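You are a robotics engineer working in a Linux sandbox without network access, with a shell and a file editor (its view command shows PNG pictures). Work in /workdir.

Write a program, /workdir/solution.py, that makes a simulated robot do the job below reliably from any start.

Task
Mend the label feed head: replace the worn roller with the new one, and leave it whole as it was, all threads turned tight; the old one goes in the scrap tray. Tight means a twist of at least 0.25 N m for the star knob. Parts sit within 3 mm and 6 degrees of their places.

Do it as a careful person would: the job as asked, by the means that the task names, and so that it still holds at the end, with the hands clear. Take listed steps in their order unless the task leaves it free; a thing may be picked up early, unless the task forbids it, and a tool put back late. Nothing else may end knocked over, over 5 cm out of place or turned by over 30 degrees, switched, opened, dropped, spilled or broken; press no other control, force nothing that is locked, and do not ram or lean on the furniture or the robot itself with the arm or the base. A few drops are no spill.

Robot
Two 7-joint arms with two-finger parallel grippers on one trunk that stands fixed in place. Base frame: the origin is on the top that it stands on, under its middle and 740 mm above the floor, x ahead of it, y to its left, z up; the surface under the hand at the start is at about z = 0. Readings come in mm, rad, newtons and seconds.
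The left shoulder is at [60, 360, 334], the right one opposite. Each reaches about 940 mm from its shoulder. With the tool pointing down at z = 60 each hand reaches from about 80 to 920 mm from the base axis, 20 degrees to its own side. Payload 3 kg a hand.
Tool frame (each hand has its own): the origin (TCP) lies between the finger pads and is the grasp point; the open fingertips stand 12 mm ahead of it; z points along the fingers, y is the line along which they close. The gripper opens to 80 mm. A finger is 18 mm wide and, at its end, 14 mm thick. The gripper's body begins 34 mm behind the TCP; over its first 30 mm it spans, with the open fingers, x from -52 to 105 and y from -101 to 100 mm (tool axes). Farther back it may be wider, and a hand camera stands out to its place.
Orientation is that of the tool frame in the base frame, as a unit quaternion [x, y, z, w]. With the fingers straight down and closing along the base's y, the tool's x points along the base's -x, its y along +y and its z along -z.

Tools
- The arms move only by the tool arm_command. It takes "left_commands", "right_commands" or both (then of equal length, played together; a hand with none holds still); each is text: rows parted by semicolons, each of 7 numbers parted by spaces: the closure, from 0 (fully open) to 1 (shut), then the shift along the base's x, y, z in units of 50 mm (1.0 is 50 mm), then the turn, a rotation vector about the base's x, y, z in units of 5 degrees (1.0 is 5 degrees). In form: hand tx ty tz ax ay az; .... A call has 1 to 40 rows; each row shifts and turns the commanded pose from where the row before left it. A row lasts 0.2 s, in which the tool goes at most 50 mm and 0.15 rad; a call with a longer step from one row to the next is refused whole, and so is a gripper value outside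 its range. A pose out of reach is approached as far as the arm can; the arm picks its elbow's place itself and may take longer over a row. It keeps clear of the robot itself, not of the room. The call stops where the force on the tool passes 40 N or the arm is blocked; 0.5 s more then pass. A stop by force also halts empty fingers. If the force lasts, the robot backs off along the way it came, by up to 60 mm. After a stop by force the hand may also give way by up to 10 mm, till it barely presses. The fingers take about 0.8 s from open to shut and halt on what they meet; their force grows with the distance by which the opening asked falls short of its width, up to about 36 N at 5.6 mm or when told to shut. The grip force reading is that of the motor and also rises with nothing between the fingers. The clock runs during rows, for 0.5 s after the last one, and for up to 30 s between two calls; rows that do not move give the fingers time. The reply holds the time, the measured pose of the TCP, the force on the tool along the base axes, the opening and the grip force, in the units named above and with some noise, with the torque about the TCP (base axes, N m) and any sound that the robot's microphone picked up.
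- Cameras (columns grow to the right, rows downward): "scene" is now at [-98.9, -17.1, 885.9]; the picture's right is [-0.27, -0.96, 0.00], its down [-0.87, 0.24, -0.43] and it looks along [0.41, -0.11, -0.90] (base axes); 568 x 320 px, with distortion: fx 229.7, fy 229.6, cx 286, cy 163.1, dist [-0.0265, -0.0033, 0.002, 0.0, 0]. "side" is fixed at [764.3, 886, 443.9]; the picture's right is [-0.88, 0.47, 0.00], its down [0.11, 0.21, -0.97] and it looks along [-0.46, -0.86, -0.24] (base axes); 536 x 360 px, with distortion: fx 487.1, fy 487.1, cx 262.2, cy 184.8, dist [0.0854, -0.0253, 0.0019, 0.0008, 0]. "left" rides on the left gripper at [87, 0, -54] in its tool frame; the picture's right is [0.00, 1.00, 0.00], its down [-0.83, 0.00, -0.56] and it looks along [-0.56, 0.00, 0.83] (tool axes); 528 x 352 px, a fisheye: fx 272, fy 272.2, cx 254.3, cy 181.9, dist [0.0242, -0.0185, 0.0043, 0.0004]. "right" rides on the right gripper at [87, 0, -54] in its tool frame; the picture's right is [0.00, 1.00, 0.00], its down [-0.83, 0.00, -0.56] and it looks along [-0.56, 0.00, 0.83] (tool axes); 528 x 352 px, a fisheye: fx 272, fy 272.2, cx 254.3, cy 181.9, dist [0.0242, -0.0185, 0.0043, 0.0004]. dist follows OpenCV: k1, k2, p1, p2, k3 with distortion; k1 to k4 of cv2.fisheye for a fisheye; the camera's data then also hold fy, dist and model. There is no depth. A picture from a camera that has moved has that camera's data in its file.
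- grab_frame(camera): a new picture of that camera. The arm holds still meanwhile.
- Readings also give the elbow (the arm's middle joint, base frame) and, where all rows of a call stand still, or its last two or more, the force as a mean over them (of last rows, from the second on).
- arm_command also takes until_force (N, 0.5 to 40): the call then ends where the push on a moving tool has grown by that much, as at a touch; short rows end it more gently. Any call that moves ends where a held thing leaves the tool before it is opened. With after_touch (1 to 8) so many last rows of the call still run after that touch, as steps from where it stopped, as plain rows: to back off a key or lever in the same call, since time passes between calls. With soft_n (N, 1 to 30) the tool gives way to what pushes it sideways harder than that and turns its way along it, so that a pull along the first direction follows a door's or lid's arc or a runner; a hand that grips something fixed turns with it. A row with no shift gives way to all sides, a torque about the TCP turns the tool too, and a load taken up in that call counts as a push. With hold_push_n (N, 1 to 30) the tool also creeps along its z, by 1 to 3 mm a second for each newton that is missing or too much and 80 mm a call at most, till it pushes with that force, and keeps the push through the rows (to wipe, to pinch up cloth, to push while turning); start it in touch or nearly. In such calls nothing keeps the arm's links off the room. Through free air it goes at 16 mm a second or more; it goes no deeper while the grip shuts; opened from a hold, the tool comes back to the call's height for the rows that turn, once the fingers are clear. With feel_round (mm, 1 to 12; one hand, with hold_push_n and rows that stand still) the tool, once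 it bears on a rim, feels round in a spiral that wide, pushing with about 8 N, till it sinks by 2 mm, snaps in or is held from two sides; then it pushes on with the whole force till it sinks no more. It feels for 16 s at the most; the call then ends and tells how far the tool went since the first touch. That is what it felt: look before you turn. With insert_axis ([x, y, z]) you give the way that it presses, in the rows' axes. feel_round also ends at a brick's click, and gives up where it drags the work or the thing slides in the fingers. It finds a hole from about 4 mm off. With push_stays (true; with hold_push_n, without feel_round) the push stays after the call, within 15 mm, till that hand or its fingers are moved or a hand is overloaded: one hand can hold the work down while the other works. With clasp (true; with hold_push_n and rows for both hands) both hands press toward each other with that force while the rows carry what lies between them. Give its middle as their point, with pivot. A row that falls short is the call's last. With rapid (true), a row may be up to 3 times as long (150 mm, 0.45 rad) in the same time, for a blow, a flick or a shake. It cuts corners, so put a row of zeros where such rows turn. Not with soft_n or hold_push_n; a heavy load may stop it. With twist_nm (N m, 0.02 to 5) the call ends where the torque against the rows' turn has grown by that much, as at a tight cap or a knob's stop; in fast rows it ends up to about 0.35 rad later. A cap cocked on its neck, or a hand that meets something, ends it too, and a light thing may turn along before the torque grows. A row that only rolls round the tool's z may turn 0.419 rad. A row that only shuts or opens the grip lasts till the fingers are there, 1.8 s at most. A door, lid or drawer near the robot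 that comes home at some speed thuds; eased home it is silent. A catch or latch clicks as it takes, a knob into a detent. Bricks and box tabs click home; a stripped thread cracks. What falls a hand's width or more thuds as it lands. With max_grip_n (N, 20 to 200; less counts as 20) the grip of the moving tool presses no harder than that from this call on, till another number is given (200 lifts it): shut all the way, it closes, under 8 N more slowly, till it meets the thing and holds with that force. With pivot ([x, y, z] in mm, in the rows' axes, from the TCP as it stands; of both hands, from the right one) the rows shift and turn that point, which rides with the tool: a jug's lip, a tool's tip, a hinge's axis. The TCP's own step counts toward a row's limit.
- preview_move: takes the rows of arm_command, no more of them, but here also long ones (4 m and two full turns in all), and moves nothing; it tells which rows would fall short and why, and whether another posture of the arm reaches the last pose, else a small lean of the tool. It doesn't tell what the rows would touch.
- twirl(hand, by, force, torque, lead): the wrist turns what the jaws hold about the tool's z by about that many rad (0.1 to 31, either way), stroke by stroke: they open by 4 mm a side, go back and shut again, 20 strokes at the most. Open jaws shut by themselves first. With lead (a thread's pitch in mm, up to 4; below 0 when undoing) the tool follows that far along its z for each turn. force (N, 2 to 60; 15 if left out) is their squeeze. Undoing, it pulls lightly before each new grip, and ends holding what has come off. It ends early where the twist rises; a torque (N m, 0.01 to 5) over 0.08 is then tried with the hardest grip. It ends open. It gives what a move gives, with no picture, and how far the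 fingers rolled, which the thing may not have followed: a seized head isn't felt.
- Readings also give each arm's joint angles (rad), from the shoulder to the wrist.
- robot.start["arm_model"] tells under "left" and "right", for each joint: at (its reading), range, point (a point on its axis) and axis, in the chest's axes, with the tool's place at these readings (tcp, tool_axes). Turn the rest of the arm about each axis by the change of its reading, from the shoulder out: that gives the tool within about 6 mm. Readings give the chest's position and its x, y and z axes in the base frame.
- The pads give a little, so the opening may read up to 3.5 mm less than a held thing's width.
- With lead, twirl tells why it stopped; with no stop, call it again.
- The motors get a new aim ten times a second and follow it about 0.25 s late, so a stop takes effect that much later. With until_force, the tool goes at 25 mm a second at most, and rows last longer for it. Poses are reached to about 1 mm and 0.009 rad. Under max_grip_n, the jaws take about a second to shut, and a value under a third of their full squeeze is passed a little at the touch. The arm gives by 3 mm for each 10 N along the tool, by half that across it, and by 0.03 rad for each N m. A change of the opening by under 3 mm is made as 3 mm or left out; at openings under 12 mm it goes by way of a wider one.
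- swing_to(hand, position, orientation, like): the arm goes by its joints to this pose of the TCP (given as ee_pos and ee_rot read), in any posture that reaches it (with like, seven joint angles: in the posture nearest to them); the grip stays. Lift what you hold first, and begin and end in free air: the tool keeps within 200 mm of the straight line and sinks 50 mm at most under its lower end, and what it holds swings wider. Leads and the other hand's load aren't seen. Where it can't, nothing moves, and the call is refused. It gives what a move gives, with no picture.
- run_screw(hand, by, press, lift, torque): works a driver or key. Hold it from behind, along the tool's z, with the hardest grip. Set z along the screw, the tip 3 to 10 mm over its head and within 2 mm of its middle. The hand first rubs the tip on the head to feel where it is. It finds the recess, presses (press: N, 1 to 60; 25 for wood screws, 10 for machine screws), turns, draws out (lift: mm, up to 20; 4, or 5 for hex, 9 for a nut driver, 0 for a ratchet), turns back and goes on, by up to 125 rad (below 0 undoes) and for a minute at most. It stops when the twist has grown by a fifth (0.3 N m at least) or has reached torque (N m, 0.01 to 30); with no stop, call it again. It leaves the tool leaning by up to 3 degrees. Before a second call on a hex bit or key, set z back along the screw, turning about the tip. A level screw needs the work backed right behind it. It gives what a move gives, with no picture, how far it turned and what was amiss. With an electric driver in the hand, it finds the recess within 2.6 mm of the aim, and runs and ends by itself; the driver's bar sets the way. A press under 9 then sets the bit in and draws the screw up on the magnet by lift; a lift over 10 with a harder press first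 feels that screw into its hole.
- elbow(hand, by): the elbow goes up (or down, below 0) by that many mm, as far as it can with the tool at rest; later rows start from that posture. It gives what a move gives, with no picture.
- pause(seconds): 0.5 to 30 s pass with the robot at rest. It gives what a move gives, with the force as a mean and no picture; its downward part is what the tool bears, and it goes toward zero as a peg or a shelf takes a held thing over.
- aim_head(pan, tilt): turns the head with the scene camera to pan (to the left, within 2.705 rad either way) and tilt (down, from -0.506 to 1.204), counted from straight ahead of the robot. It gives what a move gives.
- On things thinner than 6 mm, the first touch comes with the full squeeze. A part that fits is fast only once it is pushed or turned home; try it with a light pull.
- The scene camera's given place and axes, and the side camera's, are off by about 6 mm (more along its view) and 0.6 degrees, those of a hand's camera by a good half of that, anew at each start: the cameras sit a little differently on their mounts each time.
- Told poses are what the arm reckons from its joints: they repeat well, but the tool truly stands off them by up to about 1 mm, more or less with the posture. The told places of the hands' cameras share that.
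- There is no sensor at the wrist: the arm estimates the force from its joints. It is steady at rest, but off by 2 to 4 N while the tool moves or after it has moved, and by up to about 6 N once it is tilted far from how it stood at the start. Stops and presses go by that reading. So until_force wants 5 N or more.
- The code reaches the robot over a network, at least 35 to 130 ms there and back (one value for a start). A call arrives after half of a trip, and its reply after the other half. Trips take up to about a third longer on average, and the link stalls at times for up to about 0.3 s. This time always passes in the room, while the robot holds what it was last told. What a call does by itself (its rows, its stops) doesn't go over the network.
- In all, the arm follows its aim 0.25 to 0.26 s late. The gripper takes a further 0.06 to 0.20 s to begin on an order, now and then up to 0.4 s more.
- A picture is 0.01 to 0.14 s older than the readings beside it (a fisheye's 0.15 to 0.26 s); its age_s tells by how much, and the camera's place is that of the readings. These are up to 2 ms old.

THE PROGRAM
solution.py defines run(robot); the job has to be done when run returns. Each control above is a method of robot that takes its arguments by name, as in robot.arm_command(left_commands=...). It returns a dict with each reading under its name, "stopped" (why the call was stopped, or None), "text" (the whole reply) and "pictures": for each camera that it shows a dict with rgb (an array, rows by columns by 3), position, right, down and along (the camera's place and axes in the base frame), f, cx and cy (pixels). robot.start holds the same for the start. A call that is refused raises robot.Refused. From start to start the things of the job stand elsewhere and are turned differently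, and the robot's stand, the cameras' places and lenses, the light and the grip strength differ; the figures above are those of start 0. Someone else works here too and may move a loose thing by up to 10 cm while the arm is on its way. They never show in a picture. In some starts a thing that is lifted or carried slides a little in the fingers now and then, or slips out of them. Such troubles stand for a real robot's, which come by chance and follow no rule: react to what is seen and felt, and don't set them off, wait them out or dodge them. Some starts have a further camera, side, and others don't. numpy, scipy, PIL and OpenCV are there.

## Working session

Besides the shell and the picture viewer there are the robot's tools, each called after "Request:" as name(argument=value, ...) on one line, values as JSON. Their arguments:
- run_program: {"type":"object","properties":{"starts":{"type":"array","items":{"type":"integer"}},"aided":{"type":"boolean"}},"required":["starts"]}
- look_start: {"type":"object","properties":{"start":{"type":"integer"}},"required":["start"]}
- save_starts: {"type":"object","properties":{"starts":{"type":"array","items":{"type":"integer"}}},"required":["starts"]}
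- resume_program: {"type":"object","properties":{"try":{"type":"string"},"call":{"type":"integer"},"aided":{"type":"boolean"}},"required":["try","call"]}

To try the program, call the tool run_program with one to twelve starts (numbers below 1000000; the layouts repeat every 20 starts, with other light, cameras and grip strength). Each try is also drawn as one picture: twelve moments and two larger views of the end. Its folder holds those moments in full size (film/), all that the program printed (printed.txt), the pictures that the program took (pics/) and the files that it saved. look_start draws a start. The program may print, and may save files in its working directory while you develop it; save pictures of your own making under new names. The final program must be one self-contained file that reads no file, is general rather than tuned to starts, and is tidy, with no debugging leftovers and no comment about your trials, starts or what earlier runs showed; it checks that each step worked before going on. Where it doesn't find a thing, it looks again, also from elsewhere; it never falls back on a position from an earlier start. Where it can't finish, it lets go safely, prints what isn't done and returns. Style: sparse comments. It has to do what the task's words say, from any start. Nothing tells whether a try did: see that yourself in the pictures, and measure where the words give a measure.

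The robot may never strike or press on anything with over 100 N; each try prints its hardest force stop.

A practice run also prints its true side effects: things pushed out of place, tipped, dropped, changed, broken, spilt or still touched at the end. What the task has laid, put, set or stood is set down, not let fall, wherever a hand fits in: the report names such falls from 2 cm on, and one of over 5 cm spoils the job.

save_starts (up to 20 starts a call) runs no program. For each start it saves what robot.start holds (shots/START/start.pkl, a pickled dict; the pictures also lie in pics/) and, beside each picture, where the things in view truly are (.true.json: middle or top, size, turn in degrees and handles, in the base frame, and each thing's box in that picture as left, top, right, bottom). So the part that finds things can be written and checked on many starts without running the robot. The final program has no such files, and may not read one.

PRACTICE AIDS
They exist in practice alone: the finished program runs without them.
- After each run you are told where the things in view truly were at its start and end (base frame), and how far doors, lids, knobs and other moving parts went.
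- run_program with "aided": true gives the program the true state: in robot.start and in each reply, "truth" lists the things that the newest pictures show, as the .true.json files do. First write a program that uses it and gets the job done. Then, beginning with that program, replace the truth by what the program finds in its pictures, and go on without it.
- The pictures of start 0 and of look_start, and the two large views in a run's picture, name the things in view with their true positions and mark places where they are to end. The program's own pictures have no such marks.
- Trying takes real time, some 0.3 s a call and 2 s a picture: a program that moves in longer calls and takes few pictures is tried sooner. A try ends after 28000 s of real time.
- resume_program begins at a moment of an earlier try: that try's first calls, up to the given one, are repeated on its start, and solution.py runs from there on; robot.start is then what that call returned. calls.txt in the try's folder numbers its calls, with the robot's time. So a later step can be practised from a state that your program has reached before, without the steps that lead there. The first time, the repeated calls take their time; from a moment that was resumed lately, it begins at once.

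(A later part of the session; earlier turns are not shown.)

```bash
cd /workdir && awk 'length>120 {print FILENAME":"FNR": "$0}' src/*.py; wc -l src/*.py; cat build.py
```

```text
src/c_parts.py:48:     return Part(name, 'orange', [Prism(star, 10.6, 22.6, 'warm'), Prism(ring(9, n=16), 0, 10.6), foot], 60, 16.6, 19.5, 31.4)
src/c_parts.py:52:     return Part('collar', 'yellow', [Prism(ring(12), 0, 12, 'yellow'), mark(ring(4.3, n=24), 12, 'dark')], 0, 6, 14, 21.6)
src/c_parts.py:73: PLATE_TOP, ROLLER_SEAT, ROLLER_TOP, BRIDGE_SEAT, SHAFT_TOP, KNOB_SEAT, STUD_TOP = 26.0, 29.0, 85.0, 98.0, 105.0, 106.0, 117.0
src/c_parts.py:77: HEAD_BODY = [Prism(rectangle(-112, -43, -58, -43, 8), 0, 80), Prism(ring(6, 59, 47, 8), 0, 90), Prism(ring(16, DRIVE, n=16), 0, 97),
src/d_finding.py:21:         return [(view, shape, inverse(view.pose @ correction) @ T) for view in views for shape in shapes if shape.colour]
src/d_finding.py:95:     masks = np.array([view.mask(part.colour) & view.cover([Prism(ring(size + 8), -size / 2, size / 2)], middle) for view in views])
src/d_finding.py:104:         fits = [settle(views, part.shapes, T, part.middle, spread, (max(size / 3, 12), 14, 8, 5, 3, 2, 2)) for T in guesses]
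src/d_finding.py:111:         merit, pose, _ = refine(pose @ frame(part.middle, rot=turn((roll, 0, 0))) @ frame(-part.middle) for roll in (0, -16, 16, -32, 32))
src/e_arm.py:92:         return 0.04 * abs(self.twist(T)) + 0.1 * max(40 - self.slack(T), 0) + 0.04 * (self.radius(T @ WRIST) - self.radius(T))
src/e_arm.py:99:             n = 1 + int(max(np.linalg.norm((b - a)[:3]) / step, (abs(b[3] - a[3]) + np.linalg.norm((b - a)[4:])) / degrees))
src/e_arm.py:119:             reply = self.link.call('arm_command', **{f'{self.hand}_commands': ';'.join(rows[first:first + 40])}, **limits)
src/e_arm.py:215:             v, share = fit(lambda v: [(view, shape, before @ nudge(v) @ start) for shape in part.shapes if shape.colour], spread)
src/e_arm.py:241:         return lean(off) > 5 or np.linalg.norm(off[:3, 3]) > 7 or abs(self.read('gripper_width') - self.held.width) > 4.5
src/f_room.py:73:         ways = (way for room in (15, 4) for way in self.routes(arm, goal) if all(clear(T, room) for T in arm.path(way, 20, 15)))
src/f_room.py:110:         """A move out of a tight place: up, with a tilt if the wrist needs it, or else toward the middle of the bench."""
src/f_room.py:113:         for shift, tilt in [(rise, (0, 0)), *((rise, tilt) for tilt in ring(25, n=6)), (rise / 3, (0, 0)), (inward, (0, 0))]:
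src/f_room.py:155:             cost = np.linalg.norm(cells - self.head[:3, 3], axis=1) + 4 * cramped + np.interp(room, (25, 45, 75), (1000, 120, 0))
src/g_handling.py:64:                 view.hide(other.shapes, other.pose, part.colour if other.seated and other.colour != part.colour else None)
src/g_handling.py:117:             poses = [pose for pose in patches(self.without_others(view, part), part, (0.25, 3)) if self.plausible(part, pose)]
src/g_handling.py:185:             if apart(part.pose, before) < 12 and abs(turned) < 8 and self.ranked(arm, [tool], arm.opening, part, room=0):
src/g_handling.py:238:         self.travel(giver, [[nudge((x, 0, 270, 0, -10, 0)) @ frame(yaw=90 * giver.side) @ inverse(between)] for x in (420, 460, 380)])
src/h_job.py:27:             self.tray.pose = best(settle_flat(scene, self.tray, self.tray.pose @ frame(yaw=yaw), True) for yaw in (0, 60, 120))[1]
src/h_job.py:47:         views += [self.look_at_head(x, arm.easy_yaw(head) + twist * arm.side) for x, twist in ((-55, -125), (55, -5), (0, 115))]
src/h_job.py:258:                 *((f'take off the {p.name}', lambda p=p: self.take_off(p)) for p in (*self.knobs, self.bridge, self.collar)),
  125 src/a_geometry.py
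  157 src/b_vision.py
   97 src/c_parts.py
  176 src/d_finding.py
  241 src/e_arm.py
  157 src/f_room.py
  287 src/g_handling.py
  307 src/h_job.py
 1547 total
import sys,glob
src='\n\n'.join(open(f).read().rstrip('\n')+'\n' for f in sorted(glob.glob('/workdir/src/[a-z]_*.py')))
if 'final' not in sys.argv: src+=open('/workdir/debug_tail.py').read()
for f in sys.argv[1:]:
    if f.endswith('.py'): src+='\n'+open(f).read()
compile(src,'solution.py','exec'); open('/workdir/solution.py','w').write(src); print(len(src.split('\n')),'lines')
```

```bash
cd /workdir && cat src/a_geometry.py src/b_vision.py src/c_parts.py src/d_finding.py
```

```text
"""Replaces the worn roller of the label feed head and puts the head together again."""
from contextlib import suppress
from itertools import combinations, islice, product

import cv2
import numpy as np
from scipy.spatial import cKDTree
from scipy.spatial.transform import Rotation

UP = np.array([0.0, 0.0, 1.0])


def frame(at=(0, 0, 0), yaw=0.0, rot=None):
    T = np.eye(4)
    T[:3, :3] = Rotation.from_euler('z', yaw, degrees=True).as_matrix() if rot is None else rot
    T[:3, 3] = at
    return T


def turn(degrees):
    return Rotation.from_rotvec(degrees, degrees=True).as_matrix()


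def nudge(v):
    return frame(v[:3], rot=turn(v[3:6]))


def apply(T, P):
    return np.asarray(P, float) @ T[:3, :3].T + T[:3, 3]


def inverse(T):
    return frame(-T[:3, :3].T @ T[:3, 3], rot=T[:3, :3].T)


def raised(T, by):
    return frame((0, 0, by)) @ T


def at_level(T, z):
    return raised(T, z - T[2, 3])


def apart(A, B):
    return np.linalg.norm(A[:2, 3] - B[:2, 3])


def heading(v):
    return np.degrees(np.arctan2(v[1], v[0]))


def lean(T):
    return np.degrees(np.arccos(np.clip(T[2, 2], -1, 1)))


def wrap(angle, period=360.0):
    return (angle + period / 2) % period - period / 2


def unit(v):
    return v / (np.linalg.norm(v, axis=-1, keepdims=True) + 1e-9)


def ring(radius, x=0.0, y=0.0, n=48):
    a = np.arange(n) * 2 * np.pi / n
    r = radius(a) if callable(radius) else radius
    return np.stack([x + r * np.cos(a), y + r * np.sin(a)], 1)


def polygon(corners, step=3.0):
    corners = np.array(corners, float)
    sides = zip(corners, np.roll(corners, -1, 0))
    return np.vstack([np.linspace(a, b, max(2, int(np.linalg.norm(b - a) / step)), endpoint=False) for a, b in sides])


def rectangle(x0, x1, y0, y1, step=3.0):
    return polygon([(x0, y0), (x1, y0), (x1, y1), (x0, y1)], step)


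def at_height(xy, z):
    return np.column_stack([xy, np.full(len(xy), float(z))])


class Prism:
    """An outline drawn out from z0 to z1; with z0 == z1, a mark on an upward face."""

    def __init__(self, outline, z0, z1, colour=None, at=None):
        self.outline, self.z0, self.z1, self.colour = outline, z0, z1, colour
        self.at = np.eye(4) if at is None else at
        ahead, behind = np.roll(outline, -1, 0) - outline, outline - np.roll(outline, 1, 0)
        self.tangent = unit(unit(ahead) + unit(behind))
        self.normal = self.tangent[:, ::-1] * (1, -1)
        self.smooth = np.sum(unit(ahead) * unit(behind), 1) > 0.8

    def placed(self, T):
        return Prism(self.outline, self.z0, self.z1, self.colour, T @ self.at)

    def levels(self, step=12.0):
        heights = np.linspace(self.z0, self.z1, 2 + int((self.z1 - self.z0) / step))
        return apply(self.at, np.array([at_height(self.outline, z) for z in heights]))

    def contour(self, eye):
        """Points of the silhouette seen from eye, with tangents and outward directions."""
        eye = apply(inverse(self.at), eye)
        normal, tangent = at_height(self.normal, 0), at_height(self.tangent, 0)
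        facing = np.sum(self.normal * (eye[:2] - self.outline), 1)
        if self.z0 == self.z1:
            keep = self.smooth & (eye[2] > self.z1)
            parts = [(at_height(self.outline, self.z1)[keep], tangent[keep], normal[keep])]
        else:
            parts = []
            for z, way, seen in ((self.z1, 1, eye[2] > self.z1), (self.z0, -1, eye[2] < self.z0)):
                keep = self.smooth & ((facing > 0) != seen)
                parts.append((at_height(self.outline, z)[keep], tangent[keep], normal[keep] + way * UP))
            heights = np.arange(self.z0 + 2, self.z1 - 1, 2.5)
            following = np.roll(facing, -1)
            for i in np.flatnonzero((facing * following < 0) & self.smooth & np.roll(self.smooth, -1)):
                share = facing[i] / (facing[i] - following[i])
                xy = self.outline[i] * (1 - share) + self.outline[(i + 1) % len(facing)] * share
                ones = np.ones((len(heights), 1))
                parts.append((np.column_stack([ones * xy, heights]), ones * UP, ones * normal[i]))
        P, T, N = (np.vstack(column) for column in zip(*parts))
        return apply(self.at, P), T @ self.at[:3, :3].T, N @ self.at[:3, :3].T


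# Hue, its tolerance and the least saturation, in the plane of log(red/green) and log(green/blue).
HUES = {'red': (10, 14, 0.45), 'orange': (39, 16, 0.42), 'yellow': (77, 20, 0.5), 'blue': (-130, 35, 0.3)}


def camera_pose(picture):
    axes = np.column_stack([picture['right'], picture['down'], picture['along']])
    return frame(picture['position'], rot=Rotation.from_matrix(axes).as_matrix())


class View:
    """A picture with the pose of its camera."""

    def __init__(self, picture, pose):
        self.pose = pose
        self.rgb = cv2.GaussianBlur(picture['rgb'].astype(np.float32), (0, 0), 0.6)
        self.focal = np.array([picture['f'], picture.get('fy', picture['f'])])
        self.centre = np.array([picture['cx'], picture['cy']])
        self.dist = np.array(picture.get('dist', np.zeros(5)), float)
        self.fisheye = picture.get('model') == 'fisheye'
        logs = np.log(self.rgb + 6)
        self.chroma = logs[..., :2] - logs[..., 1:]
        self.brightness = np.log(self.rgb.mean(2) + 6)
        self.hidden = np.zeros(self.rgb.shape[:2], np.uint8)
        self.tints = {}

    def project(self, Q):
        """Pixels of points given in the camera's axes."""
        k = self.dist
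        if self.fisheye:
            r = np.hypot(Q[..., :1], Q[..., 1:2]) + 1e-9
            t = np.minimum(np.arctan2(r, Q[..., 2:]), 1.6)
            xy = Q[..., :2] / r * t * (1 + t**2 * (k[0] + t**2 * (k[1] + t**2 * (k[2] + t**2 * k[3]))))
        else:
            xy = Q[..., :2] / np.maximum(Q[..., 2:], 1.0)
            r2 = np.minimum(np.sum(xy**2, -1, keepdims=True), 3.0)
            skew = 2 * xy * np.sum(xy * k[[3, 2]], -1, keepdims=True) + r2 * k[[3, 2]]
            xy = xy * (1 + r2 * (k[0] + r2 * (k[1] + r2 * k[4]))) + skew
        return xy * self.focal + self.centre

    def pixels(self, P):
        return self.project(apply(inverse(self.pose), P))

    def ray(self, pixel):
        K = np.array([[self.focal[0], 0, self.centre[0]], [0, self.focal[1], self.centre[1]], [0, 0, 1]])
        undistort = cv2.fisheye.undistortPoints if self.fisheye else cv2.undistortPoints
        return unit(self.pose[:3, :3] @ np.append(undistort(np.array([[pixel]], float), K, self.dist).ravel(), 1))

    def on_level(self, pixel, z):
        """Where the ray of a pixel meets the height z; None if it doesn't."""
        ray = self.ray(pixel)
        return self.pose[:3, 3] + ray * (z - self.pose[2, 3]) / ray[2] if ray[2] < -0.15 else None

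    def tint(self, colour):
        """How much each pixel has of a colour."""
        if colour not in self.tints:
            if colour in HUES:
                hue, tolerance, least = HUES[colour]
                off = np.abs(wrap(np.degrees(np.arctan2(self.chroma[..., 1], self.chroma[..., 0])) - hue))
                strength = np.linalg.norm(self.chroma, axis=2) / least
                tint = np.clip(2 * strength - 1.5, 0, 1) * np.clip(2.5 - 2 * off / tolerance, 0, 1)
            elif colour == 'warm':
                tint = 4 * self.chroma[..., 0]
            elif colour == 'brown':
                tint = -2 * self.brightness - 3 * np.maximum(self.chroma[..., 1] - 0.35, 0)
            elif colour == 'grey':
                tint = -2 * np.linalg.norm(self.chroma, axis=2)
            else:
                tint = self.brightness * (2 if colour == 'light' else -2)
            self.tints[colour] = tint.astype(np.float32)
        return self.tints[colour]

    @staticmethod
    def sample(image, where, outside=0):
        where = where.astype(np.float32)
        return cv2.remap(image, where[..., 0], where[..., 1], cv2.INTER_LINEAR, borderValue=outside)

    def cover(self, shapes, T):
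        """The pixels that a part at the pose T takes up."""
        mask = np.zeros_like(self.hidden)
        for shape in shapes:
            if shape.z1 > shape.z0:
                rings = np.round(16 * self.pixels(apply(T, shape.levels()))).astype(np.int32)
                for outline in rings:
                    cv2.fillPoly(mask, [outline], 1, shift=4)
                for low, high in zip(rings, rings[1:]):
                    for side in np.stack([low, high, np.roll(high, 1, 0), np.roll(low, 1, 0)], 1):
                        cv2.fillConvexPoly(mask, side, 1, shift=4)
        return mask

    def edges(self, shape, T, reach):
        """Pairs points of a shape's outline (pose T in the camera's axes) with edges in the picture."""
        P, tangent, outward = shape.contour(inverse(T)[:3, 3])
        at = self.project(apply(T, P))
        across = unit(self.project(apply(T, P + 0.3 * tangent)) - at)[:, ::-1] * (1, -1)
        across *= np.sign(np.sum(across * (self.project(apply(T, P + 0.3 * outward)) - at), 1))[:, None]
        if not len(P):
            return P, at, across, np.zeros(0)
        steps = np.arange(-reach - 3, reach + 3.1, 0.5)
        where = at[:, None] + steps[:, None] * across[:, None]
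        seen = self.sample(self.hidden, where[:, 4:-4], 1).max(1) == 0
        rgb, tint = self.sample(self.rgb, where), self.sample(self.tint(shape.colour), where)
        slope = np.linalg.norm(rgb[:, 7:-5] - rgb[:, 5:-7], axis=2)
        match = np.clip(tint[:, 2:-10] - tint[:, 10:-2], 0, 1)
        steps, rows = steps[6:-6], np.arange(len(P))
        peak = (slope[:, 1:-1] >= slope[:, :-2]) & (slope[:, 1:-1] > slope[:, 2:])
        merit = (np.sqrt(slope) * match * np.exp(-0.5 * (steps / reach)**2))[:, 1:-1] * peak
        best = merit.argmax(1) + 1
        before, top, after = (slope[rows, best + i] for i in (-1, 0, 1))
        shift = steps[best] + np.clip(0.25 * (after - before) / np.maximum(2 * top - before - after, 1e-3), -0.5, 0.5)
        weight = np.clip(2 * match[rows, best] - 0.3, 0, 1) * np.clip(top / 6, 0, 1) * (merit.max(1) > 0)
        return P[seen], (at + shift[:, None] * across)[seen], across[seen], weight[seen]

    def hide(self, shapes, T, spare=None):
        """Leaves out the pixels of some shapes, but for those in and around patches of the colour spare."""
        kept = cv2.dilate(self.mask(spare), np.ones((15, 15), np.uint8)) if spare else 0
        self.hidden |= cv2.dilate(self.cover(shapes, T), np.ones((5, 5), np.uint8)) & (1 - kept)

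    def mask(self, colour):
        if colour == 'brown':
            red, yellow = cv2.split(cv2.GaussianBlur(self.chroma - np.median(self.chroma, (0, 1)), (0, 0), 1.0))
            dark = np.percentile(self.brightness, 70) - self.brightness > np.where(red > 0.08, 0.45, 0.75)
            mask = (dark & (red < 0.45) & (np.abs(yellow - 0.1) < 0.4)).astype(np.uint8)
            mask = cv2.morphologyEx(mask, cv2.MORPH_OPEN, np.ones((5, 5), np.uint8))
        else:
            mask = (self.tint(colour) > 0.5).astype(np.uint8)
        return cv2.morphologyEx(mask & (1 - self.hidden), cv2.MORPH_CLOSE, np.ones((3, 3), np.uint8))

    def blobs(self, colour, least=6):
        """Middles and areas of the patches of a colour."""
        _, labels, stats, middles = cv2.connectedComponentsWithStats(self.mask(colour))
        return [(middles[i], labels == i) for i in np.argsort(-stats[:, 4]) if i and stats[i, 4] >= least]


def fit(terms, spread, reaches=(10, 6, 3, 2, 2)):
    """Adjusts the numbers v till outlines lie on edges; terms(v) lists (view, shape, pose in the camera's axes).

    Returns v, which is held near zero by spread, and the share of the outline that lies on edges.
    """
    spread = np.array(spread, float)
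    v = np.zeros(len(spread))
    for reach in reaches:
        found = [view.edges(shape, T, reach) for view, shape, T in terms(v)]
        trust = np.concatenate([weight for *_, weight in found])

        def errors(v):
            return np.concatenate([np.sum((view.project(apply(T, P)) - at) * across, 1)
                                   for (view, _, T), (P, at, across, _) in zip(terms(v), found)])

        error = errors(v)
        J = np.column_stack([(errors(v + step) - error) / 0.01 for step in 0.01 * np.eye(len(v))])
        step = np.zeros(len(v))
        for scale in (1.0, 0.6, 0.4, 0.25):
            weight = trust / (1 + ((error + J @ step) / (scale * reach))**2)
            step = -np.linalg.solve(J.T @ (J * weight[:, None]) + np.diag(spread**-2),
                                    J.T @ (weight * error) + v / spread**2)
        v = v + step
    return v, np.sum((np.abs(errors(v)) < 1.0) & (trust > 0.2)) / max(len(trust), 20)
class Part:
    """A loose part. Its shapes stand on z = 0 and repeat every period degrees about z; 0 means round.

    The fingers close along its y, with the tool's origin at the height grip; a slanting grip turns about core.
    """

    def __init__(self, name, colour, shapes, period, core=0, grip=0, width=0):
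        self.name, self.colour, self.shapes, self.period = name, colour, shapes, period
        self.core, self.grip, self.width, self.long = core, grip, width, period == 180
        self.points = np.vstack([shape.levels().reshape(-1, 3) for shape in shapes if shape.z1 > shape.z0])
        self.height = self.points[:, 2].max()
        self.middle = np.array([0, 0, self.height / 2])
        self.flip = frame(2 * self.middle, rot=turn((0, 180, 0)))
        self.pose, self.last_place, self.facing = None, None, frame()
        self.seat, self.pin_top, self.seated = None, None, False

    def patch(self, view, T):
        """The pixels that show the part's own colour."""
        body = self.shapes[0]
        from_below = apply(inverse(T), view.pose[:3, 3])[2] < body.z0
        in_front = [shape for shape in self.shapes if from_below and shape.z1 <= body.z0]
        return view.cover([body], T) & (1 - view.cover(in_front, T))

    def heights(self, T):
        return apply(T, self.points)[:, 2]

    def lies(self, T):
        """Whether a round part or a knob is on its side."""
        return not self.long and 8 < lean(T) < 172

    def lose(self):
        if self.pose is not None:
            self.pose, self.last_place, self.seated = None, apply(self.pose, self.middle), False


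def mark(outline, z, colour):
    return Prism(outline, z, z, colour)


def roller(name, colour, hub):
    ends = [mark(ring(9, n=32), 56, hub), mark(ring(4.3, n=24), 56, 'dark')]
    return Part(name, colour, [Prism(ring(20), 0.8, 55.2, colour), Prism(ring(9, n=8), 0, 56), *ends], 0, 44, 50, 39.4)


def knob(name):
    star = ring(lambda a: 16.75 + 1.85 * np.cos(6 * a), n=72)
    foot = mark(ring(9, n=32), 0, 'yellow').placed(frame(rot=turn((180, 0, 0))))
    return Part(name, 'orange', [Prism(star, 10.6, 22.6, 'warm'), Prism(ring(9, n=16), 0, 10.6), foot], 60, 16.6, 19.5, 31.4)


def collar():
    return Part('collar', 'yellow', [Prism(ring(12), 0, 12, 'yellow'), mark(ring(4.3, n=24), 12, 'dark')], 0, 6, 14, 21.6)


ARROW = mark(polygon([(39.7, -2.8), (47.1, -14.4), (54.4, -2.8)], 1.5), 8, 'light')


def bridge():
    holes = [mark(ring(4.5, x, n=20), 8, 'dark') for x in (-POST, DRIVE, SHAFT, POST)]
    holes += [hole.placed(frame(8 * UP, rot=turn((180, 0, 0)))) for hole in holes]
    return Part('bridge', 'blue', [Prism(rectangle(-98, 98, -16, 16), 0, 8, 'blue'), ARROW, *holes], 180, 4, 14.8, 31.6)


TRAY_FLOOR = 4.0


def tray():
    return Part('scrap tray', 'yellow', [Prism(rectangle(-75, 75, -60, 60), 0, 38, 'yellow')], 180)


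# The feed head, in its own axes: x along the bridge, y toward its back.
POST, DRIVE, SHAFT = 78.0, -20.5, 16.5
PLATE_TOP, ROLLER_SEAT, ROLLER_TOP, BRIDGE_SEAT, SHAFT_TOP, KNOB_SEAT, STUD_TOP = 26.0, 29.0, 85.0, 98.0, 105.0, 106.0, 117.0
PITCH = 1.25
HEAD_SCREWS = [Prism(ring(3.7, x, y, 16), 26.5, 29, 'dark') for x in (-115, 115) for y in (-55, 55)]
HEAD_BASE = [Prism(rectangle(-132, 132, -63, 63, 8), 0, PLATE_TOP), Prism(rectangle(-152, 152, -11, 11, 8), 0, 10)]
HEAD_BODY = [Prism(rectangle(-112, -43, -58, -43, 8), 0, 80), Prism(ring(6, 59, 47, 8), 0, 90), Prism(ring(16, DRIVE, n=16), 0, 97),
             *(Prism(ring(4, x, n=8), 0, SHAFT_TOP) for x in (DRIVE, SHAFT)),
             *(Prism(ring(r, x, n=8), 0, top) for x in (-POST, POST) for r, top in ((8, BRIDGE_SEAT), (4, STUD_TOP)))]

# The hand, in the tool's axes.
DOWN = frame(rot=np.diag([-1.0, 1.0, -1.0]))
WRIST = frame(-260 * UP)
MOUNT = frame((87, 0, -54), rot=turn((0, -34.22, 0)) @ turn((0, 0, 90)))


def fingers(opening):
    side = np.array([(0, 12), (0, -7), (8, -7), (17, -16), (17, -45), (30, -45), (30, -16), (15, -2), (14, 12)], float)
    return [Prism(polygon(side + (opening / 2, 0), 8), -9, 9, at=frame(rot=np.array([[0, 0, s], [s, 0, 0], [0, 1, 0]])))
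            for s in (1, -1)]


def hand_boxes(opening):
    """The room that the hand takes up, as lowest and highest corners."""
    pad = opening / 2 + 14
    return [((-9, -pad, -7), (9, pad, 12)), ((-10, -pad - 16, -45), (10, pad + 16, -7)),
            ((-36, -102, -110), (36, 102, -34)), ((-52, -25, -110), (105, 25, -34)), ((-46, -46, -280), (46, 46, -110))]
MOUNT_SPREAD = (3, 3, 3, 0.4, 0.4, 0.4)


def best(fits):
    return max(fits, key=lambda found: found[0], default=(0.0, None))


def settle(views, shapes, pose, middle, spread, reaches=(12, 7, 4, 2, 2)):
    """Fits shapes near a pose; spread tells how far they may shift and turn, about middle in the base's axes.

    Six more numbers in spread let the camera sit a little off; that correction is returned last.
    """
    middle = frame(apply(pose, middle))
    after = inverse(middle) @ pose

    def placed(v):
        return middle @ nudge(v) @ after, nudge(v[6:]) if len(v) > 6 else np.eye(4)

    def terms(v):
        T, correction = placed(v)
        return [(view, shape, inverse(view.pose @ correction) @ T) for view in views for shape in shapes if shape.colour]

    v, share = fit(terms, spread, reaches)
    return share, *placed(v)


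def settle_flat(view, part, pose, height_known):
    spread = (15, 15, 0.1 if height_known else 3, 0.01, 0.01, 15 if part.period or part.lies(pose) else 0.01)
    return best(settle([view], part.shapes, pose @ frame(yaw=yaw), part.middle, spread)[:2]
                for yaw in ((0, 20, -20) if part.period else (0,)))


def calibrate(views, shapes, pose):
    """Fits a pose on the bench, and the hand camera's place on its mount, to views from several sides."""
    return settle(views, shapes, pose, np.zeros(3), (10, 10, 0.01, 0.01, 0.01, 4, *MOUNT_SPREAD), (16, 10, 6, 3, 2, 2))


def patches(view, part, sizes=(0.3, 1.7)):
    """Poses at which the part, standing on the bench, would explain a patch of its colour."""
    found = []
    for pixel, mask in view.blobs(part.colour)[:12]:
        at = view.on_level(pixel, 0.6 * part.height)
        if at is None:
            continue
        pose = frame((*at[:2], 0))
        if part.long:
            pixels = np.argwhere(mask)[:, ::-1]
            spots = [view.on_level(p, part.height) for p in pixels[::1 + len(pixels) // 150]]
            spots = np.array([spot[:2] for spot in spots if spot is not None] + [at[:2]] * 2)
            pose = frame((*at[:2], 0), heading(np.linalg.eigh(np.cov(spots.T))[1][:, 1]))
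        size = mask.sum() / max(view.cover(part.shapes, pose).sum(), 1)
        if sizes[0] < size < sizes[1]:
            found.append((abs(np.log(size)), pose))
    return [pose for _, pose in sorted(found, key=lambda item: item[0])]


def attitudes(part):
    """Evenly spread ways that a part may lie, about its middle."""
    for tilt in np.arange(0, 181 if part.period == 60 else 91, 22.5):
        axes = ring(tilt, n=max(1, round(16 * np.sin(np.radians(tilt)))))
        for axis, spin in product(axes, range(0, part.period or 1, 15)):
            T = frame(rot=turn((*axis, 0))) @ frame(-part.middle, spin)
            if not part.long or abs(T[2, 0]) < 0.6:
                yield T


def triangulate(views, part, place):
    """The point near a place at which the most views show a patch of the part's colour, and those views."""
    rays = [(view, view.ray(view.pixels(apply(pose, part.middle)))) for view in views
            for pose in patches(view, part, (0.15, 5))[:4]]
    found = []
    for group in (*combinations(rays, 2), *combinations(rays, 3)):
        seeing = [view for view, _ in group]
        if len(set(seeing)) == len(group):
            across = np.vstack([np.eye(3) - np.outer(ray, ray) for _, ray in group])
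            eyes = np.concatenate([view.pose[:3, 3] - ray * (ray @ view.pose[:3, 3]) for view, ray in group])
            point = np.linalg.lstsq(across, eyes, rcond=None)[0]
            miss = np.linalg.norm(across @ point - eyes)
            if -15 < point[2] < 170:
                found.append((20 * len(group) - miss - 0.1 * np.linalg.norm(point - place), point, seeing))
    return best(found)[1:] if found else (None, [])


def by_arrow(views, bridge, pose, correction):
    """Of the four ways round that the bridge may lie in one place, the one that its arrow shows."""
    def evidence(T):
        return sum(np.sum(view.edges(ARROW, inverse(view.pose @ correction) @ T, 3)[3] - 0.3) for view in views)

    return max((T @ frame(yaw=yaw) for T in (pose, pose @ bridge.flip) for yaw in (0, 180)), key=evidence)


def locate(views, part, point, calibrated):
    """The pose of a part that lies any way up about a point, from views all round; None if it isn't there."""
    middle, size = frame(point), np.linalg.norm(part.points - part.middle, axis=1).max()
    masks = np.array([view.mask(part.colour) & view.cover([Prism(ring(size + 8), -size / 2, size / 2)], middle) for view in views])
    shown = 1 - np.array([view.hidden for view in views])

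    def overlap(T, correction=frame()):
        covers = np.array([part.patch(view, view.pose @ inverse(view.pose @ correction) @ T) for view in views]) & shown
        return np.count_nonzero(covers & masks) / max(np.count_nonzero(covers | masks), 1)

    def refine(guesses):
        spread = (15, 15, 15, 20, 20, 20) + (() if calibrated else MOUNT_SPREAD)
        fits = [settle(views, part.shapes, T, part.middle, spread, (max(size / 3, 12), 14, 8, 5, 3, 2, 2)) for T in guesses]
        return best((share + 2 * overlap(T, correction), T, correction) for share, T, correction in fits)

    guesses = sorted((middle @ T for T in attitudes(part)), key=overlap)[-5:]
    merit, pose, correction = refine(guesses + [T @ part.flip for T in guesses])
    if part.long and part.width:
        pose = by_arrow(views, part, pose, correction)
        merit, pose, _ = refine(pose @ frame(part.middle, rot=turn((roll, 0, 0))) @ frame(-part.middle) for roll in (0, -16, 16, -32, 32))
    if merit < 1.6:
        return None
    if not part.period and lean(pose) > 90:
        pose = pose @ part.flip
    return frame(apply(pose, part.middle) - part.middle, heading(pose[:3, 0])) if lean(pose) < 3.5 else pose


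def find_head(view):
    """The head's pose, but for half a turn: a blue bar with two orange patches, of which glare may hide one."""
    def spots(colour, least, z):
        found = [view.on_level(pixel, z) for pixel, _ in view.blobs(colour, least)[:12]]
        return [spot[:2] for spot in found if spot is not None]

    def rated(a, b):
        pose = frame((*(a + b) / 2, 0), heading(b - a))
        bar = apply(pose, at_height(rectangle(-50, 50, -6, 6), KNOB_SEAT))
        blue = view.sample(view.tint('blue'), view.pixels(bar[None])).mean()
        return blue - abs(np.linalg.norm(b - a) - 2 * POST) / 50, pose

    knobs, bars = spots('orange', 12, 123), spots('blue', 60, KNOB_SEAT)
    mirrored = [(a, 2 * middle - a) for a, middle in product(knobs, bars)]
    for pairs, least in ((combinations(knobs, 2), 0.2), (mirrored, 0.0)):
        merit, pose = best(rated(a, b) for a, b in pairs)
        if merit > least:
            return pose
    return None


class Bench:
    """The bare stretches of the bench, the leaflet on it and the wall behind it, as the scene camera shows them."""
    CELL = 5.0

    def __init__(self, view, head):
        self.cells = np.stack(np.meshgrid(np.arange(-100, 950, self.CELL), np.arange(-800, 800, self.CELL), 0.0,
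                                          indexing='ij'), -1)[:, :, 0]
        pixels = view.pixels(self.cells)
        chroma = cv2.GaussianBlur(view.chroma, (0, 0), 1.0)
        around = np.linalg.norm(self.cells - head[:3, 3], axis=2) < 300
        off_colour = np.linalg.norm(chroma - np.median(view.sample(chroma, pixels)[around], 0), axis=2)
        steps = cv2.morphologyEx(view.brightness, cv2.MORPH_GRADIENT, np.ones((3, 3), np.uint8))
        usual = np.median(view.sample(steps, pixels)[around])
        taken = ((off_colour > 0.06) | (steps > 0.06 + 1.5 * usual)).astype(np.uint8)
        taken = cv2.morphologyEx(taken, cv2.MORPH_CLOSE, np.ones((5, 5), np.uint8))
        self.room = self.CELL * cv2.distanceTransform(1 - view.sample(taken, pixels, 1), cv2.DIST_L2, 5)

        ahead = self.cells[..., 0]
        self.back = np.max(ahead + self.room, where=self.room > 30, initial=head[0, 3] + 400)
        wall = [(self.back, y, z) for y in range(-800, 800, 25) for z in range(0, 720, 30)]
        tall = (ahead > head[0, 3] + 100) & (ahead < self.back)
        for z in np.arange(0, 200, 10):
            tall &= view.sample(taken, view.pixels(self.cells + z * UP)) > 0
        tall = cv2.morphologyEx(tall.astype(np.uint8), cv2.MORPH_OPEN, np.ones((3, 21), np.uint8))
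        tall = cv2.dilate(tall, np.ones((1, 9), np.uint8))
        height = tall * np.minimum(30 + 2.6 * self.CELL * np.cumsum(tall, 0), 270)
        layers = [self.cells[::2, ::3][height[::2, ::3] > z] + z * UP for z in range(0, 270, 22)]
        self.standing = np.vstack([wall, *layers])

    def hides(self, point):
        """Whether a point lies behind the wall or the leaflet."""
        misses = [np.linalg.norm(self.standing[:, :2] - point[:2] + (x, 0), axis=1).min() for x in (0, 20)]
        return point[0] > self.back or max(misses) < 9

    def room_at(self, points):
        index = (points[..., :2] - self.cells[0, 0, :2]) / self.CELL
        return View.sample(self.room, index[..., ::-1])
```

```bash
cd /workdir && cat src/e_arm.py src/f_room.py
```

```text
class Mishap(Exception):
    """A step went wrong and may be tried again."""


class Blocked(Mishap):
    """An arm could not get where it was to go."""


class Unfinished(Exception):
    """The job can't go on."""


def tool_pose(at, yaw, tilt=(0, 0)):
    return frame(at, rot=turn((*tilt, 0)) @ turn((0, 0, yaw))) @ DOWN


class Link:
    """The robot with its latest readings."""

    def __init__(self, robot):
        self.robot, self.reading = robot, robot.start

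    def call(self, control, **arguments):
        self.reading = getattr(self.robot, control)(**arguments)
        return self.reading

    def picture(self, camera):
        return self.robot.grab_frame(camera=camera)['pictures'][camera]


class Arm:
    NEAR, MIDDLE, FAR, TWIST, HIGH = 270, 522, 790, 150, 420

    def __init__(self, link, hand):
        self.link, self.hand = link, hand
        self.side = 1 if hand == 'left' else -1
        self.shoulder = np.array(link.robot.start['arm_model'][hand]['point'][0][:2], float)
        self.mount, self.calibrated = MOUNT, False
        self.opening, self.parked = 80.0, False
        self.held, self.hold = None, None
        self.balks = []

    def read(self, name):
        return np.array(self.link.reading[f'{self.hand}_{name}'], float)

    @property
    def pose(self):
        return frame(self.read('ee_pos'), rot=Rotation.from_quat(self.read('ee_rot')).as_matrix())

    @property
    def base(self):
        return frame((*self.shoulder, 0), -self.side * np.degrees(self.read('joint angles')[0]))

    def radius(self, T):
        return np.linalg.norm(T[:2, 3] - self.shoulder)

    def bearing(self, T):
        return heading(T[:2, 3] - self.shoulder)

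    def strain(self, T):
        """How far a place is from the middle of the arm's range; more where the arm has balked before."""
        return abs(self.radius(T) - self.MIDDLE) + 100 * sum(apart(T, place) < 90 for place in self.balks)

    def easy_yaw(self, T):
        """The yaw at which the wrist is in the middle of its range."""
        return self.bearing(T) - 45 * self.side

    def polar(self, bearing, radius, z, twist=0):
        at = frame((*self.shoulder, z), bearing) @ frame((radius, 0, 0))
        return tool_pose(at[:3, 3], self.easy_yaw(at) + twist)

    def angles(self, T):
        R = (T @ DOWN)[:3, :3]
        x, y, z, w = Rotation.from_matrix(R).as_quat()
        yaw = self.easy_yaw(T) + wrap(np.degrees(2 * np.arctan2(z, w)) - self.easy_yaw(T))
        return np.array([yaw, *Rotation.from_matrix(R @ turn((0, 0, -yaw))).as_rotvec(degrees=True)[:2]])

    def twist(self, T):
        return self.angles(T)[0] - self.easy_yaw(T)

    def slack(self, T):
        """How far inside its range the wrist is at a tool pose; low down, it comes nearer to the shoulder."""
        wrist = T @ WRIST
        near = np.interp(wrist[2, 3] + WRIST[2, 3], (15, 55, 130), (195, 235, self.NEAR))
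        return min(self.radius(wrist) - near, self.FAR - self.radius(wrist))

    def likely(self, T):
        return self.slack(T) > 0 and abs(self.twist(T)) <= self.TWIST

    def effort(self, T):
        """A cost for a twisted wrist, the edge of the range, and fingers that point back at the shoulder."""
        return 0.04 * abs(self.twist(T)) + 0.1 * max(40 - self.slack(T), 0) + 0.04 * (self.radius(T @ WRIST) - self.radius(T))

    def path(self, poses, step, degrees):
        """Poses in small steps from the present one through the given ones."""
        path = [self.pose]
        for goal in poses:
            a, b = (np.append(T[:3, 3], self.angles(T)) for T in (path[-1], goal))
            n = 1 + int(max(np.linalg.norm((b - a)[:3]) / step, (abs(b[3] - a[3]) + np.linalg.norm((b - a)[4:])) / degrees))
            path += [tool_pose(p[:3], p[3], p[4:]) for p in np.linspace(a, b, n + 1)[1:]]
        return path

    def row(self, shift=(0, 0, 0), degrees=(0, 0, 0)):
        numbers = (1 - self.opening / 80, *np.divide(shift, 50), *np.divide(degrees, 5))
        return ' '.join(f'{number:.5f}' for number in numbers)

    def rows(self, poses, step=42, degrees=8):
        path = self.path(poses, step, degrees)
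        return [self.row(b[:3, 3] - a[:3, 3], Rotation.from_matrix(b[:3, :3] @ a[:3, :3].T).as_rotvec(degrees=True))
                for a, b in zip(path, path[1:])]

    def preview(self, *poses):
        rows = self.rows(poses, 150, 40)[:40]
        return self.link.robot.preview_move(**{f'{self.hand}_commands': ';'.join(rows)})['text']

    def send(self, rows, **limits):
        """Plays rows; tells whether one of the limits ended them."""
        for first in range(0, len(rows), 40):
            reply = self.link.call('arm_command', **{f'{self.hand}_commands': ';'.join(rows[first:first + 40])}, **limits)
            if reply['stopped'] and self.held:
                self.link.call('pause', seconds=0.5)
            self.check_hold()
            if reply['stopped'] and limits:
                return True
            if reply['stopped'] or 'out of reach' in reply['text']:
                raise Blocked(f"the {self.hand} arm was held up: {reply['stopped'] or 'out of reach'}")
        return False

    def empty(self, part):
        return self.read('gripper_width') < (4 if part.long else max(0.4 * part.width, 9))

    def release_opening(self):
        return max(self.held.width, self.read('gripper_width')) + 22

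    def check_hold(self):
        part = self.held
        if part:
            part.pose = self.pose @ self.hold
            if self.empty(part):
                self.held = None
                if apart(part.pose, part.seat) < 4 and part.pose[2, 3] < part.pin_top + 3:
                    part.pose, part.seated = part.seat, True
                else:
                    part.lose()
                raise Mishap(f'the {part.name} slipped out of the fingers')

    def go(self, *poses, step=None, **limits):
        return self.send(self.rows(poses, step or (20 if self.held else 42)) + [self.row()] * 2, **limits)

    def swing(self, bearing, radius):
        """Swings round high above the bench, with the elbow upright."""
        start = self.bearing(self.pose)
        for on_way in np.linspace(start, bearing, 2 + int(abs(bearing - start) / 50))[1:]:
            goal = self.polar(on_way, radius, self.HIGH)
            posture = [-self.side * np.radians(on_way), 0, 0, 2, 0, 1.4, -np.pi / 4]
            self.link.call('swing_to', hand=self.hand, position=goal[:3, 3].tolist(), like=posture,
                           orientation=Rotation.from_matrix(goal[:3, :3]).as_quat().tolist())

    def align(self, goal, within=0.35):
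        for _ in range(3):
            error = inverse(goal) @ self.pose
            turned = np.degrees(Rotation.from_matrix(error[:3, :3]).magnitude())
            if np.linalg.norm(error[:2, 3]) < within and abs(error[2, 3]) < 1 and turned < within:
                return
            self.go(goal, step=20)

    def lift(self, by, force):
        """Moves straight up, or down below 0; tells whether it met that force."""
        n = 1 + int(by / 4 if by > 0 else -by / 2)
        return self.send([self.row((0, 0, by / n))] * n + [self.row()], until_force=force)

    def spin(self, degrees, rise=0.0, **limits):
        n = 1 + int(abs(degrees) / 22)
        return self.send([self.row((0, 0, rise / n), (0, 0, degrees / n))] * n + [self.row()], **limits)

    def open(self, opening, rise=0.0):
        """Moves the fingers; if their tips catch on something, it goes on a little higher."""
        self.held, self.opening = None, min(opening, 80.0)
        for rise in (rise, 1.0, 1.0):
            with suppress(Blocked):
                return self.send([self.row(rise * UP)] + [self.row()] * (1 if opening else 2))

    def shut(self, part):
        self.open(0.0)
        if self.empty(part):
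            self.open(part.width + 20)
            self.go(raised(self.pose, 30))
            part.lose()
            raise Mishap(f'the fingers missed the {part.name}')
        if not part.period and part.pose[:3, 2] @ self.pose[:3, 2] > 0:
            part.pose = part.pose @ part.flip
        self.held, self.hold = part, inverse(self.pose) @ part.pose

    def view(self):
        picture = self.link.picture(self.hand)
        tool = frame(self.read('ee_pos'), rot=(camera_pose(picture) @ inverse(MOUNT))[:3, :3])
        view = View(picture, tool @ self.mount)
        view.tool = tool
        view.hidden = view.cover(fingers(self.read('gripper_width') + (5 if self.held else 0)), tool)
        if not self.held:
            view.hidden = cv2.dilate(view.hidden, np.ones((3, 3) if self.calibrated else (15, 15), np.uint8))
        return view

    def measure_hold(self):
        """Finds how the held part lies between the fingers."""
        if not self.calibrated:
            return
        view, part = self.view(), self.held
        before = inverse(self.mount) @ DOWN
        after = DOWN @ self.hold
        spread = (4, 1, 4, 0.7, 6, 1.5 if part.period else 0.01)

        def attempt(x, z, pitch):
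            start = nudge((x, 0, z, 0, pitch, 0)) @ after
            v, share = fit(lambda v: [(view, shape, before @ nudge(v) @ start) for shape in part.shapes if shape.colour], spread)
            return share, DOWN @ nudge(v) @ start

        share, hold = attempt(0, 0, 0)
        if share < 0.66:
            others = [attempt(x, z, pitch) for x in (-6, 0, 6) for z in (-7, -3, 2) for pitch in (-14, 0, 14)]
            share, hold = best([(share + 0.05, hold), *others])
        if share > 0.45:
            self.hold = hold
            part.pose = self.pose @ hold

    def boxes(self, opening=None):
        boxes = hand_boxes(opening or max(self.opening, self.read('gripper_width')))
        if self.held:
            points = apply(self.hold, self.held.points)
            boxes.append((points.min(0), points.max(0)))
        return np.array(boxes, float)

    def can_pass(self, least_lean):
        """Whether it holds the bridge by one end, rolled over at least so far, so that the other hand can right it."""
        hold = DOWN @ self.hold
        return self.held.long and apply(hold, self.held.middle)[0] > 45 and lean(hold) > least_lean

    def awkward(self):
        """Whether the held part lies too far off its usual place in the fingers."""
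        off = DOWN @ self.hold @ frame(self.held.grip * UP)
        return lean(off) > 5 or np.linalg.norm(off[:3, 3]) > 7 or abs(self.read('gripper_width') - self.held.width) > 4.5
TRUNK = [Prism(ring(58, n=24), 0, 90), Prism(rectangle(-150, 74, -27, 27, 12), 90, 115),
         Prism(rectangle(-120, 25, -25, 25, 12), 115, 500)]
ARM_BASE = [Prism(ring(85, n=32), 0, 40), Prism(ring(68, n=32), 40, 140), Prism(ring(56, n=24), 140, 280),
            Prism(ring(50, n=32) * (1, 2.1), 290, 380)]


def gap(points, tool, boxes):
    """The least distance, up to 30, from points to boxes that ride with the tool; below 0 where one is inside."""
    Q = apply(inverse(tool), points)
    Q = Q[((Q > boxes[:, 0].min(0) - 30) & (Q < boxes[:, 1].max(0) + 30)).all(1)]
    outside = np.abs(Q[:, None] - boxes.mean(1)) - (boxes[:, 1] - boxes[:, 0]) / 2
    return (np.linalg.norm(np.maximum(outside, 0), axis=2) + np.minimum(outside.max(2), 0)).min(initial=30)


def lowest(tool, boxes):
    """The height of the lowest corner of boxes that ride with the tool."""
    return tool[2, 3] + (boxes * tool[2, :3]).min(1).sum(1).min()


class Workplace:
    """What stands where, and how the arms get about among it."""

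    def __init__(self, robot):
        self.link = Link(robot)
        self.arms = [Arm(self.link, hand) for hand in ('left', 'right')]
        self.knobs = [knob('first star knob'), knob('second star knob')]
        self.bridge, self.collar, self.tray = bridge(), collar(), tray()
        self.worn, self.new = roller('worn roller', 'brown', 'light'), roller('new roller', 'red', 'grey')
        self.parts = [*self.knobs, self.bridge, self.collar, self.tray, self.worn, self.new]
        self.head, self.bench, self.scene_error = None, None, np.zeros(3)
        self.bumps = []

    def other(self, arm):
        return self.arms[arm is self.arms[0]]

    def obstacles(self, arm, but=None):
        shapes = TRUNK + [shape.placed(self.other(arm).base) for shape in ARM_BASE]
        if self.head is not None:
            shapes += [shape.placed(self.head) for shape in HEAD_BASE + HEAD_BODY]
        points = [shape.levels().reshape(-1, 3) for shape in shapes]
        points += [apply(p.pose, p.points) for p in self.parts if p.pose is not None and p not in (but, arm.held)]
        standing = self.bench.standing if self.bench else np.zeros((0, 3))
        if but:
            standing = standing[np.linalg.norm(standing - apply(but.pose, but.middle), axis=1) > 60]
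        return np.vstack([standing, *points, *self.bumps])

    def routes(self, arm, goal):
        """Ways to the goal, the low and straight ones first."""
        start = arm.pose
        line = goal[:3, 3] - start[:3, 3]
        angles = (arm.angles(start) + arm.angles(goal)) / 2
        low = max(start[2, 3], goal[2, 3])
        for z in [low] + [z for z in (130, 155, 180, 205, 260, 340, 400) if z > low + 8]:
            for aside in (0, 60, -60, 140, -140):
                at = start[:3, 3] + line / 2 + aside * unit(np.cross(UP, line))
                middle = at_level(tool_pose(at, angles[0], angles[1:]), z)
                yield [at_level(start, z), middle, at_level(goal, z), goal]
                if z > goal[2, 3] + 20:
                    yield [at_level(start, z), middle, goal]
                if z > start[2, 3] + 20:
                    yield [raised(start, 10), middle, at_level(goal, z), goal]

    def route(self, arm, goal, *onward):
        """A clear way that the arm can go to the goal, and on from there."""
        points, boxes = self.obstacles(arm), arm.boxes()
        ends = [(T[:3, 3], gap(points, T, boxes) - 2) for T in (arm.pose, goal)]
        slack = min(0, arm.slack(arm.pose) - 5, arm.slack(goal) - 5)

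        def clear(T, room):
            room = min(room, *(least + 0.01 * room * np.linalg.norm(T[:3, 3] - end) for end, least in ends))
            return arm.slack(T) > slack and gap(points, T, boxes) >= room

        ways = (way for room in (15, 4) for way in self.routes(arm, goal) if all(clear(T, room) for T in arm.path(way, 20, 15)))
        for way in islice(ways, 8):
            verdict = arm.preview(*way, *onward)
            if 'fall short' not in verdict:
                return way
            if 'no clear posture' in verdict:
                break
        return None

    def travel(self, arm, choices):
        """Goes to the first pose of the first choice whose poses can all be reached, and returns that choice."""
        choice = []
        for choice in choices:
            if arm.parked:
                self.park(self.other(arm))
                arm.parked = False
                arm.swing(np.clip(arm.bearing(choice[0]), -55, 55), 430)
            way = self.route(arm, *choice)
            if way:
                arm.go(*way)
                return choice
        arm.balks += choice[:1]
        raise Blocked(f'the {arm.hand} arm finds no clear way')

    def ranked(self, arm, tools, opening, but=None, count=5, room=-5):
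        """The most comfortable of some tool poses; a pin right between the fingers is not in their way."""
        points, boxes = self.obstacles(arm, but), np.array(hand_boxes(opening), float)
        rated = [(gap(points[np.hypot(*(points[:, :2] - T[:2, 3]).T) > 8], T, boxes), T)
                 for T in tools if arm.likely(T) and lowest(T, boxes) > -0.5]
        rated.sort(key=lambda item: arm.effort(item[1]) - min(item[0], 25))
        return [T for clearance, T in rated if clearance > room][:count]

    def bump(self, points):
        """Notes that something was felt at these points."""
        self.bumps += [point + at_height(ring(8, n=8), 0) for point in points]

    def back_off(self, arm):
        """A move out of a tight place: up, with a tilt if the wrist needs it, or else toward the middle of the bench."""
        x, y, z = arm.pose[:3, 3]
        rise, inward = min(140, Arm.HIGH - z) * UP, 50 * unit(np.array([400 - x, -y, 0]))
        for shift, tilt in [(rise, (0, 0)), *((rise, tilt) for tilt in ring(25, n=6)), (rise / 3, (0, 0)), (inward, (0, 0))]:
            goal = frame(arm.pose[:3, 3] + shift, rot=turn((*tilt, 0)) @ arm.pose[:3, :3])
            if 'fall short' not in arm.preview(goal):
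                arm.go(goal, until_force=10)
                return

    def park(self, arm):
        """Points the arm out to its side, where it leaves the most room for the other one."""
        if not arm.parked:
            bearings = (np.clip(arm.side * arm.bearing(arm.pose), -20, 60), 20, 45)
            try:
                self.travel(arm, [[arm.polar(arm.side * bearing, 430, Arm.HIGH)] for bearing in bearings])
            except Blocked:
                if arm.pose[2, 3] < Arm.HIGH - 30:
                    self.back_off(arm)
                    raise
            arm.swing(90 * arm.side, 490)
            arm.parked = True

    def overview(self, pan=0.0):
        for arm in self.arms:
            self.park(arm)
        self.link.call('aim_head', pan=pan, tilt=1.1)
        picture = self.link.picture('scene')
        return View(picture, frame(self.scene_error) @ camera_pose(picture))

    def free_spots(self, part, arms):
        """Poses on the bare bench for a part, within reach of the arms; roomy ones near the head come first."""
        cells = self.bench.cells[::4, ::4].reshape(-1, 3)
        radii = {arm: np.linalg.norm(cells[:, :2] - arm.shoulder, axis=1) for arm in self.arms}
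        stretch = np.max([np.abs(radii[arm] - 515) for arm in arms], axis=0)
        cramped = sum(np.maximum(beyond, 0) for beyond in (
            stretch - 180, 230 - np.linalg.norm(cells, axis=1), *(310 - radius for radius in radii.values())))
        usable = (cells[:, 0] > 110) & (stretch < 225)
        cells, cramped = cells[usable], cramped[usable]
        others = np.vstack([apply(p.pose, p.points) for p in self.parts if p.pose is not None and p is not part])
        others = cKDTree(np.vstack([others, self.bench.standing])[:, :2])
        axis = np.outer(np.linspace(-85, 85, 7) if part.long else [0], (1, 0, 0))
        spots = []
        for yaw in heading(self.head[:3, 0]) + np.array((0, -30, 30, -60, 60) if part.long else (0,)):
            line = cells[:, None] + apply(frame(yaw=yaw), axis)
            room = np.minimum(self.bench.room_at(line), others.query(line[..., :2])[0] - 10).min(1)
            cost = np.linalg.norm(cells - self.head[:3, 3], axis=1) + 4 * cramped + np.interp(room, (25, 45, 75), (1000, 120, 0))
            spots += [(cost[i], frame(cells[i], yaw)) for i in np.flatnonzero(room > 25)]
        return [pose for _, pose in sorted(spots, key=lambda item: item[0])]
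```

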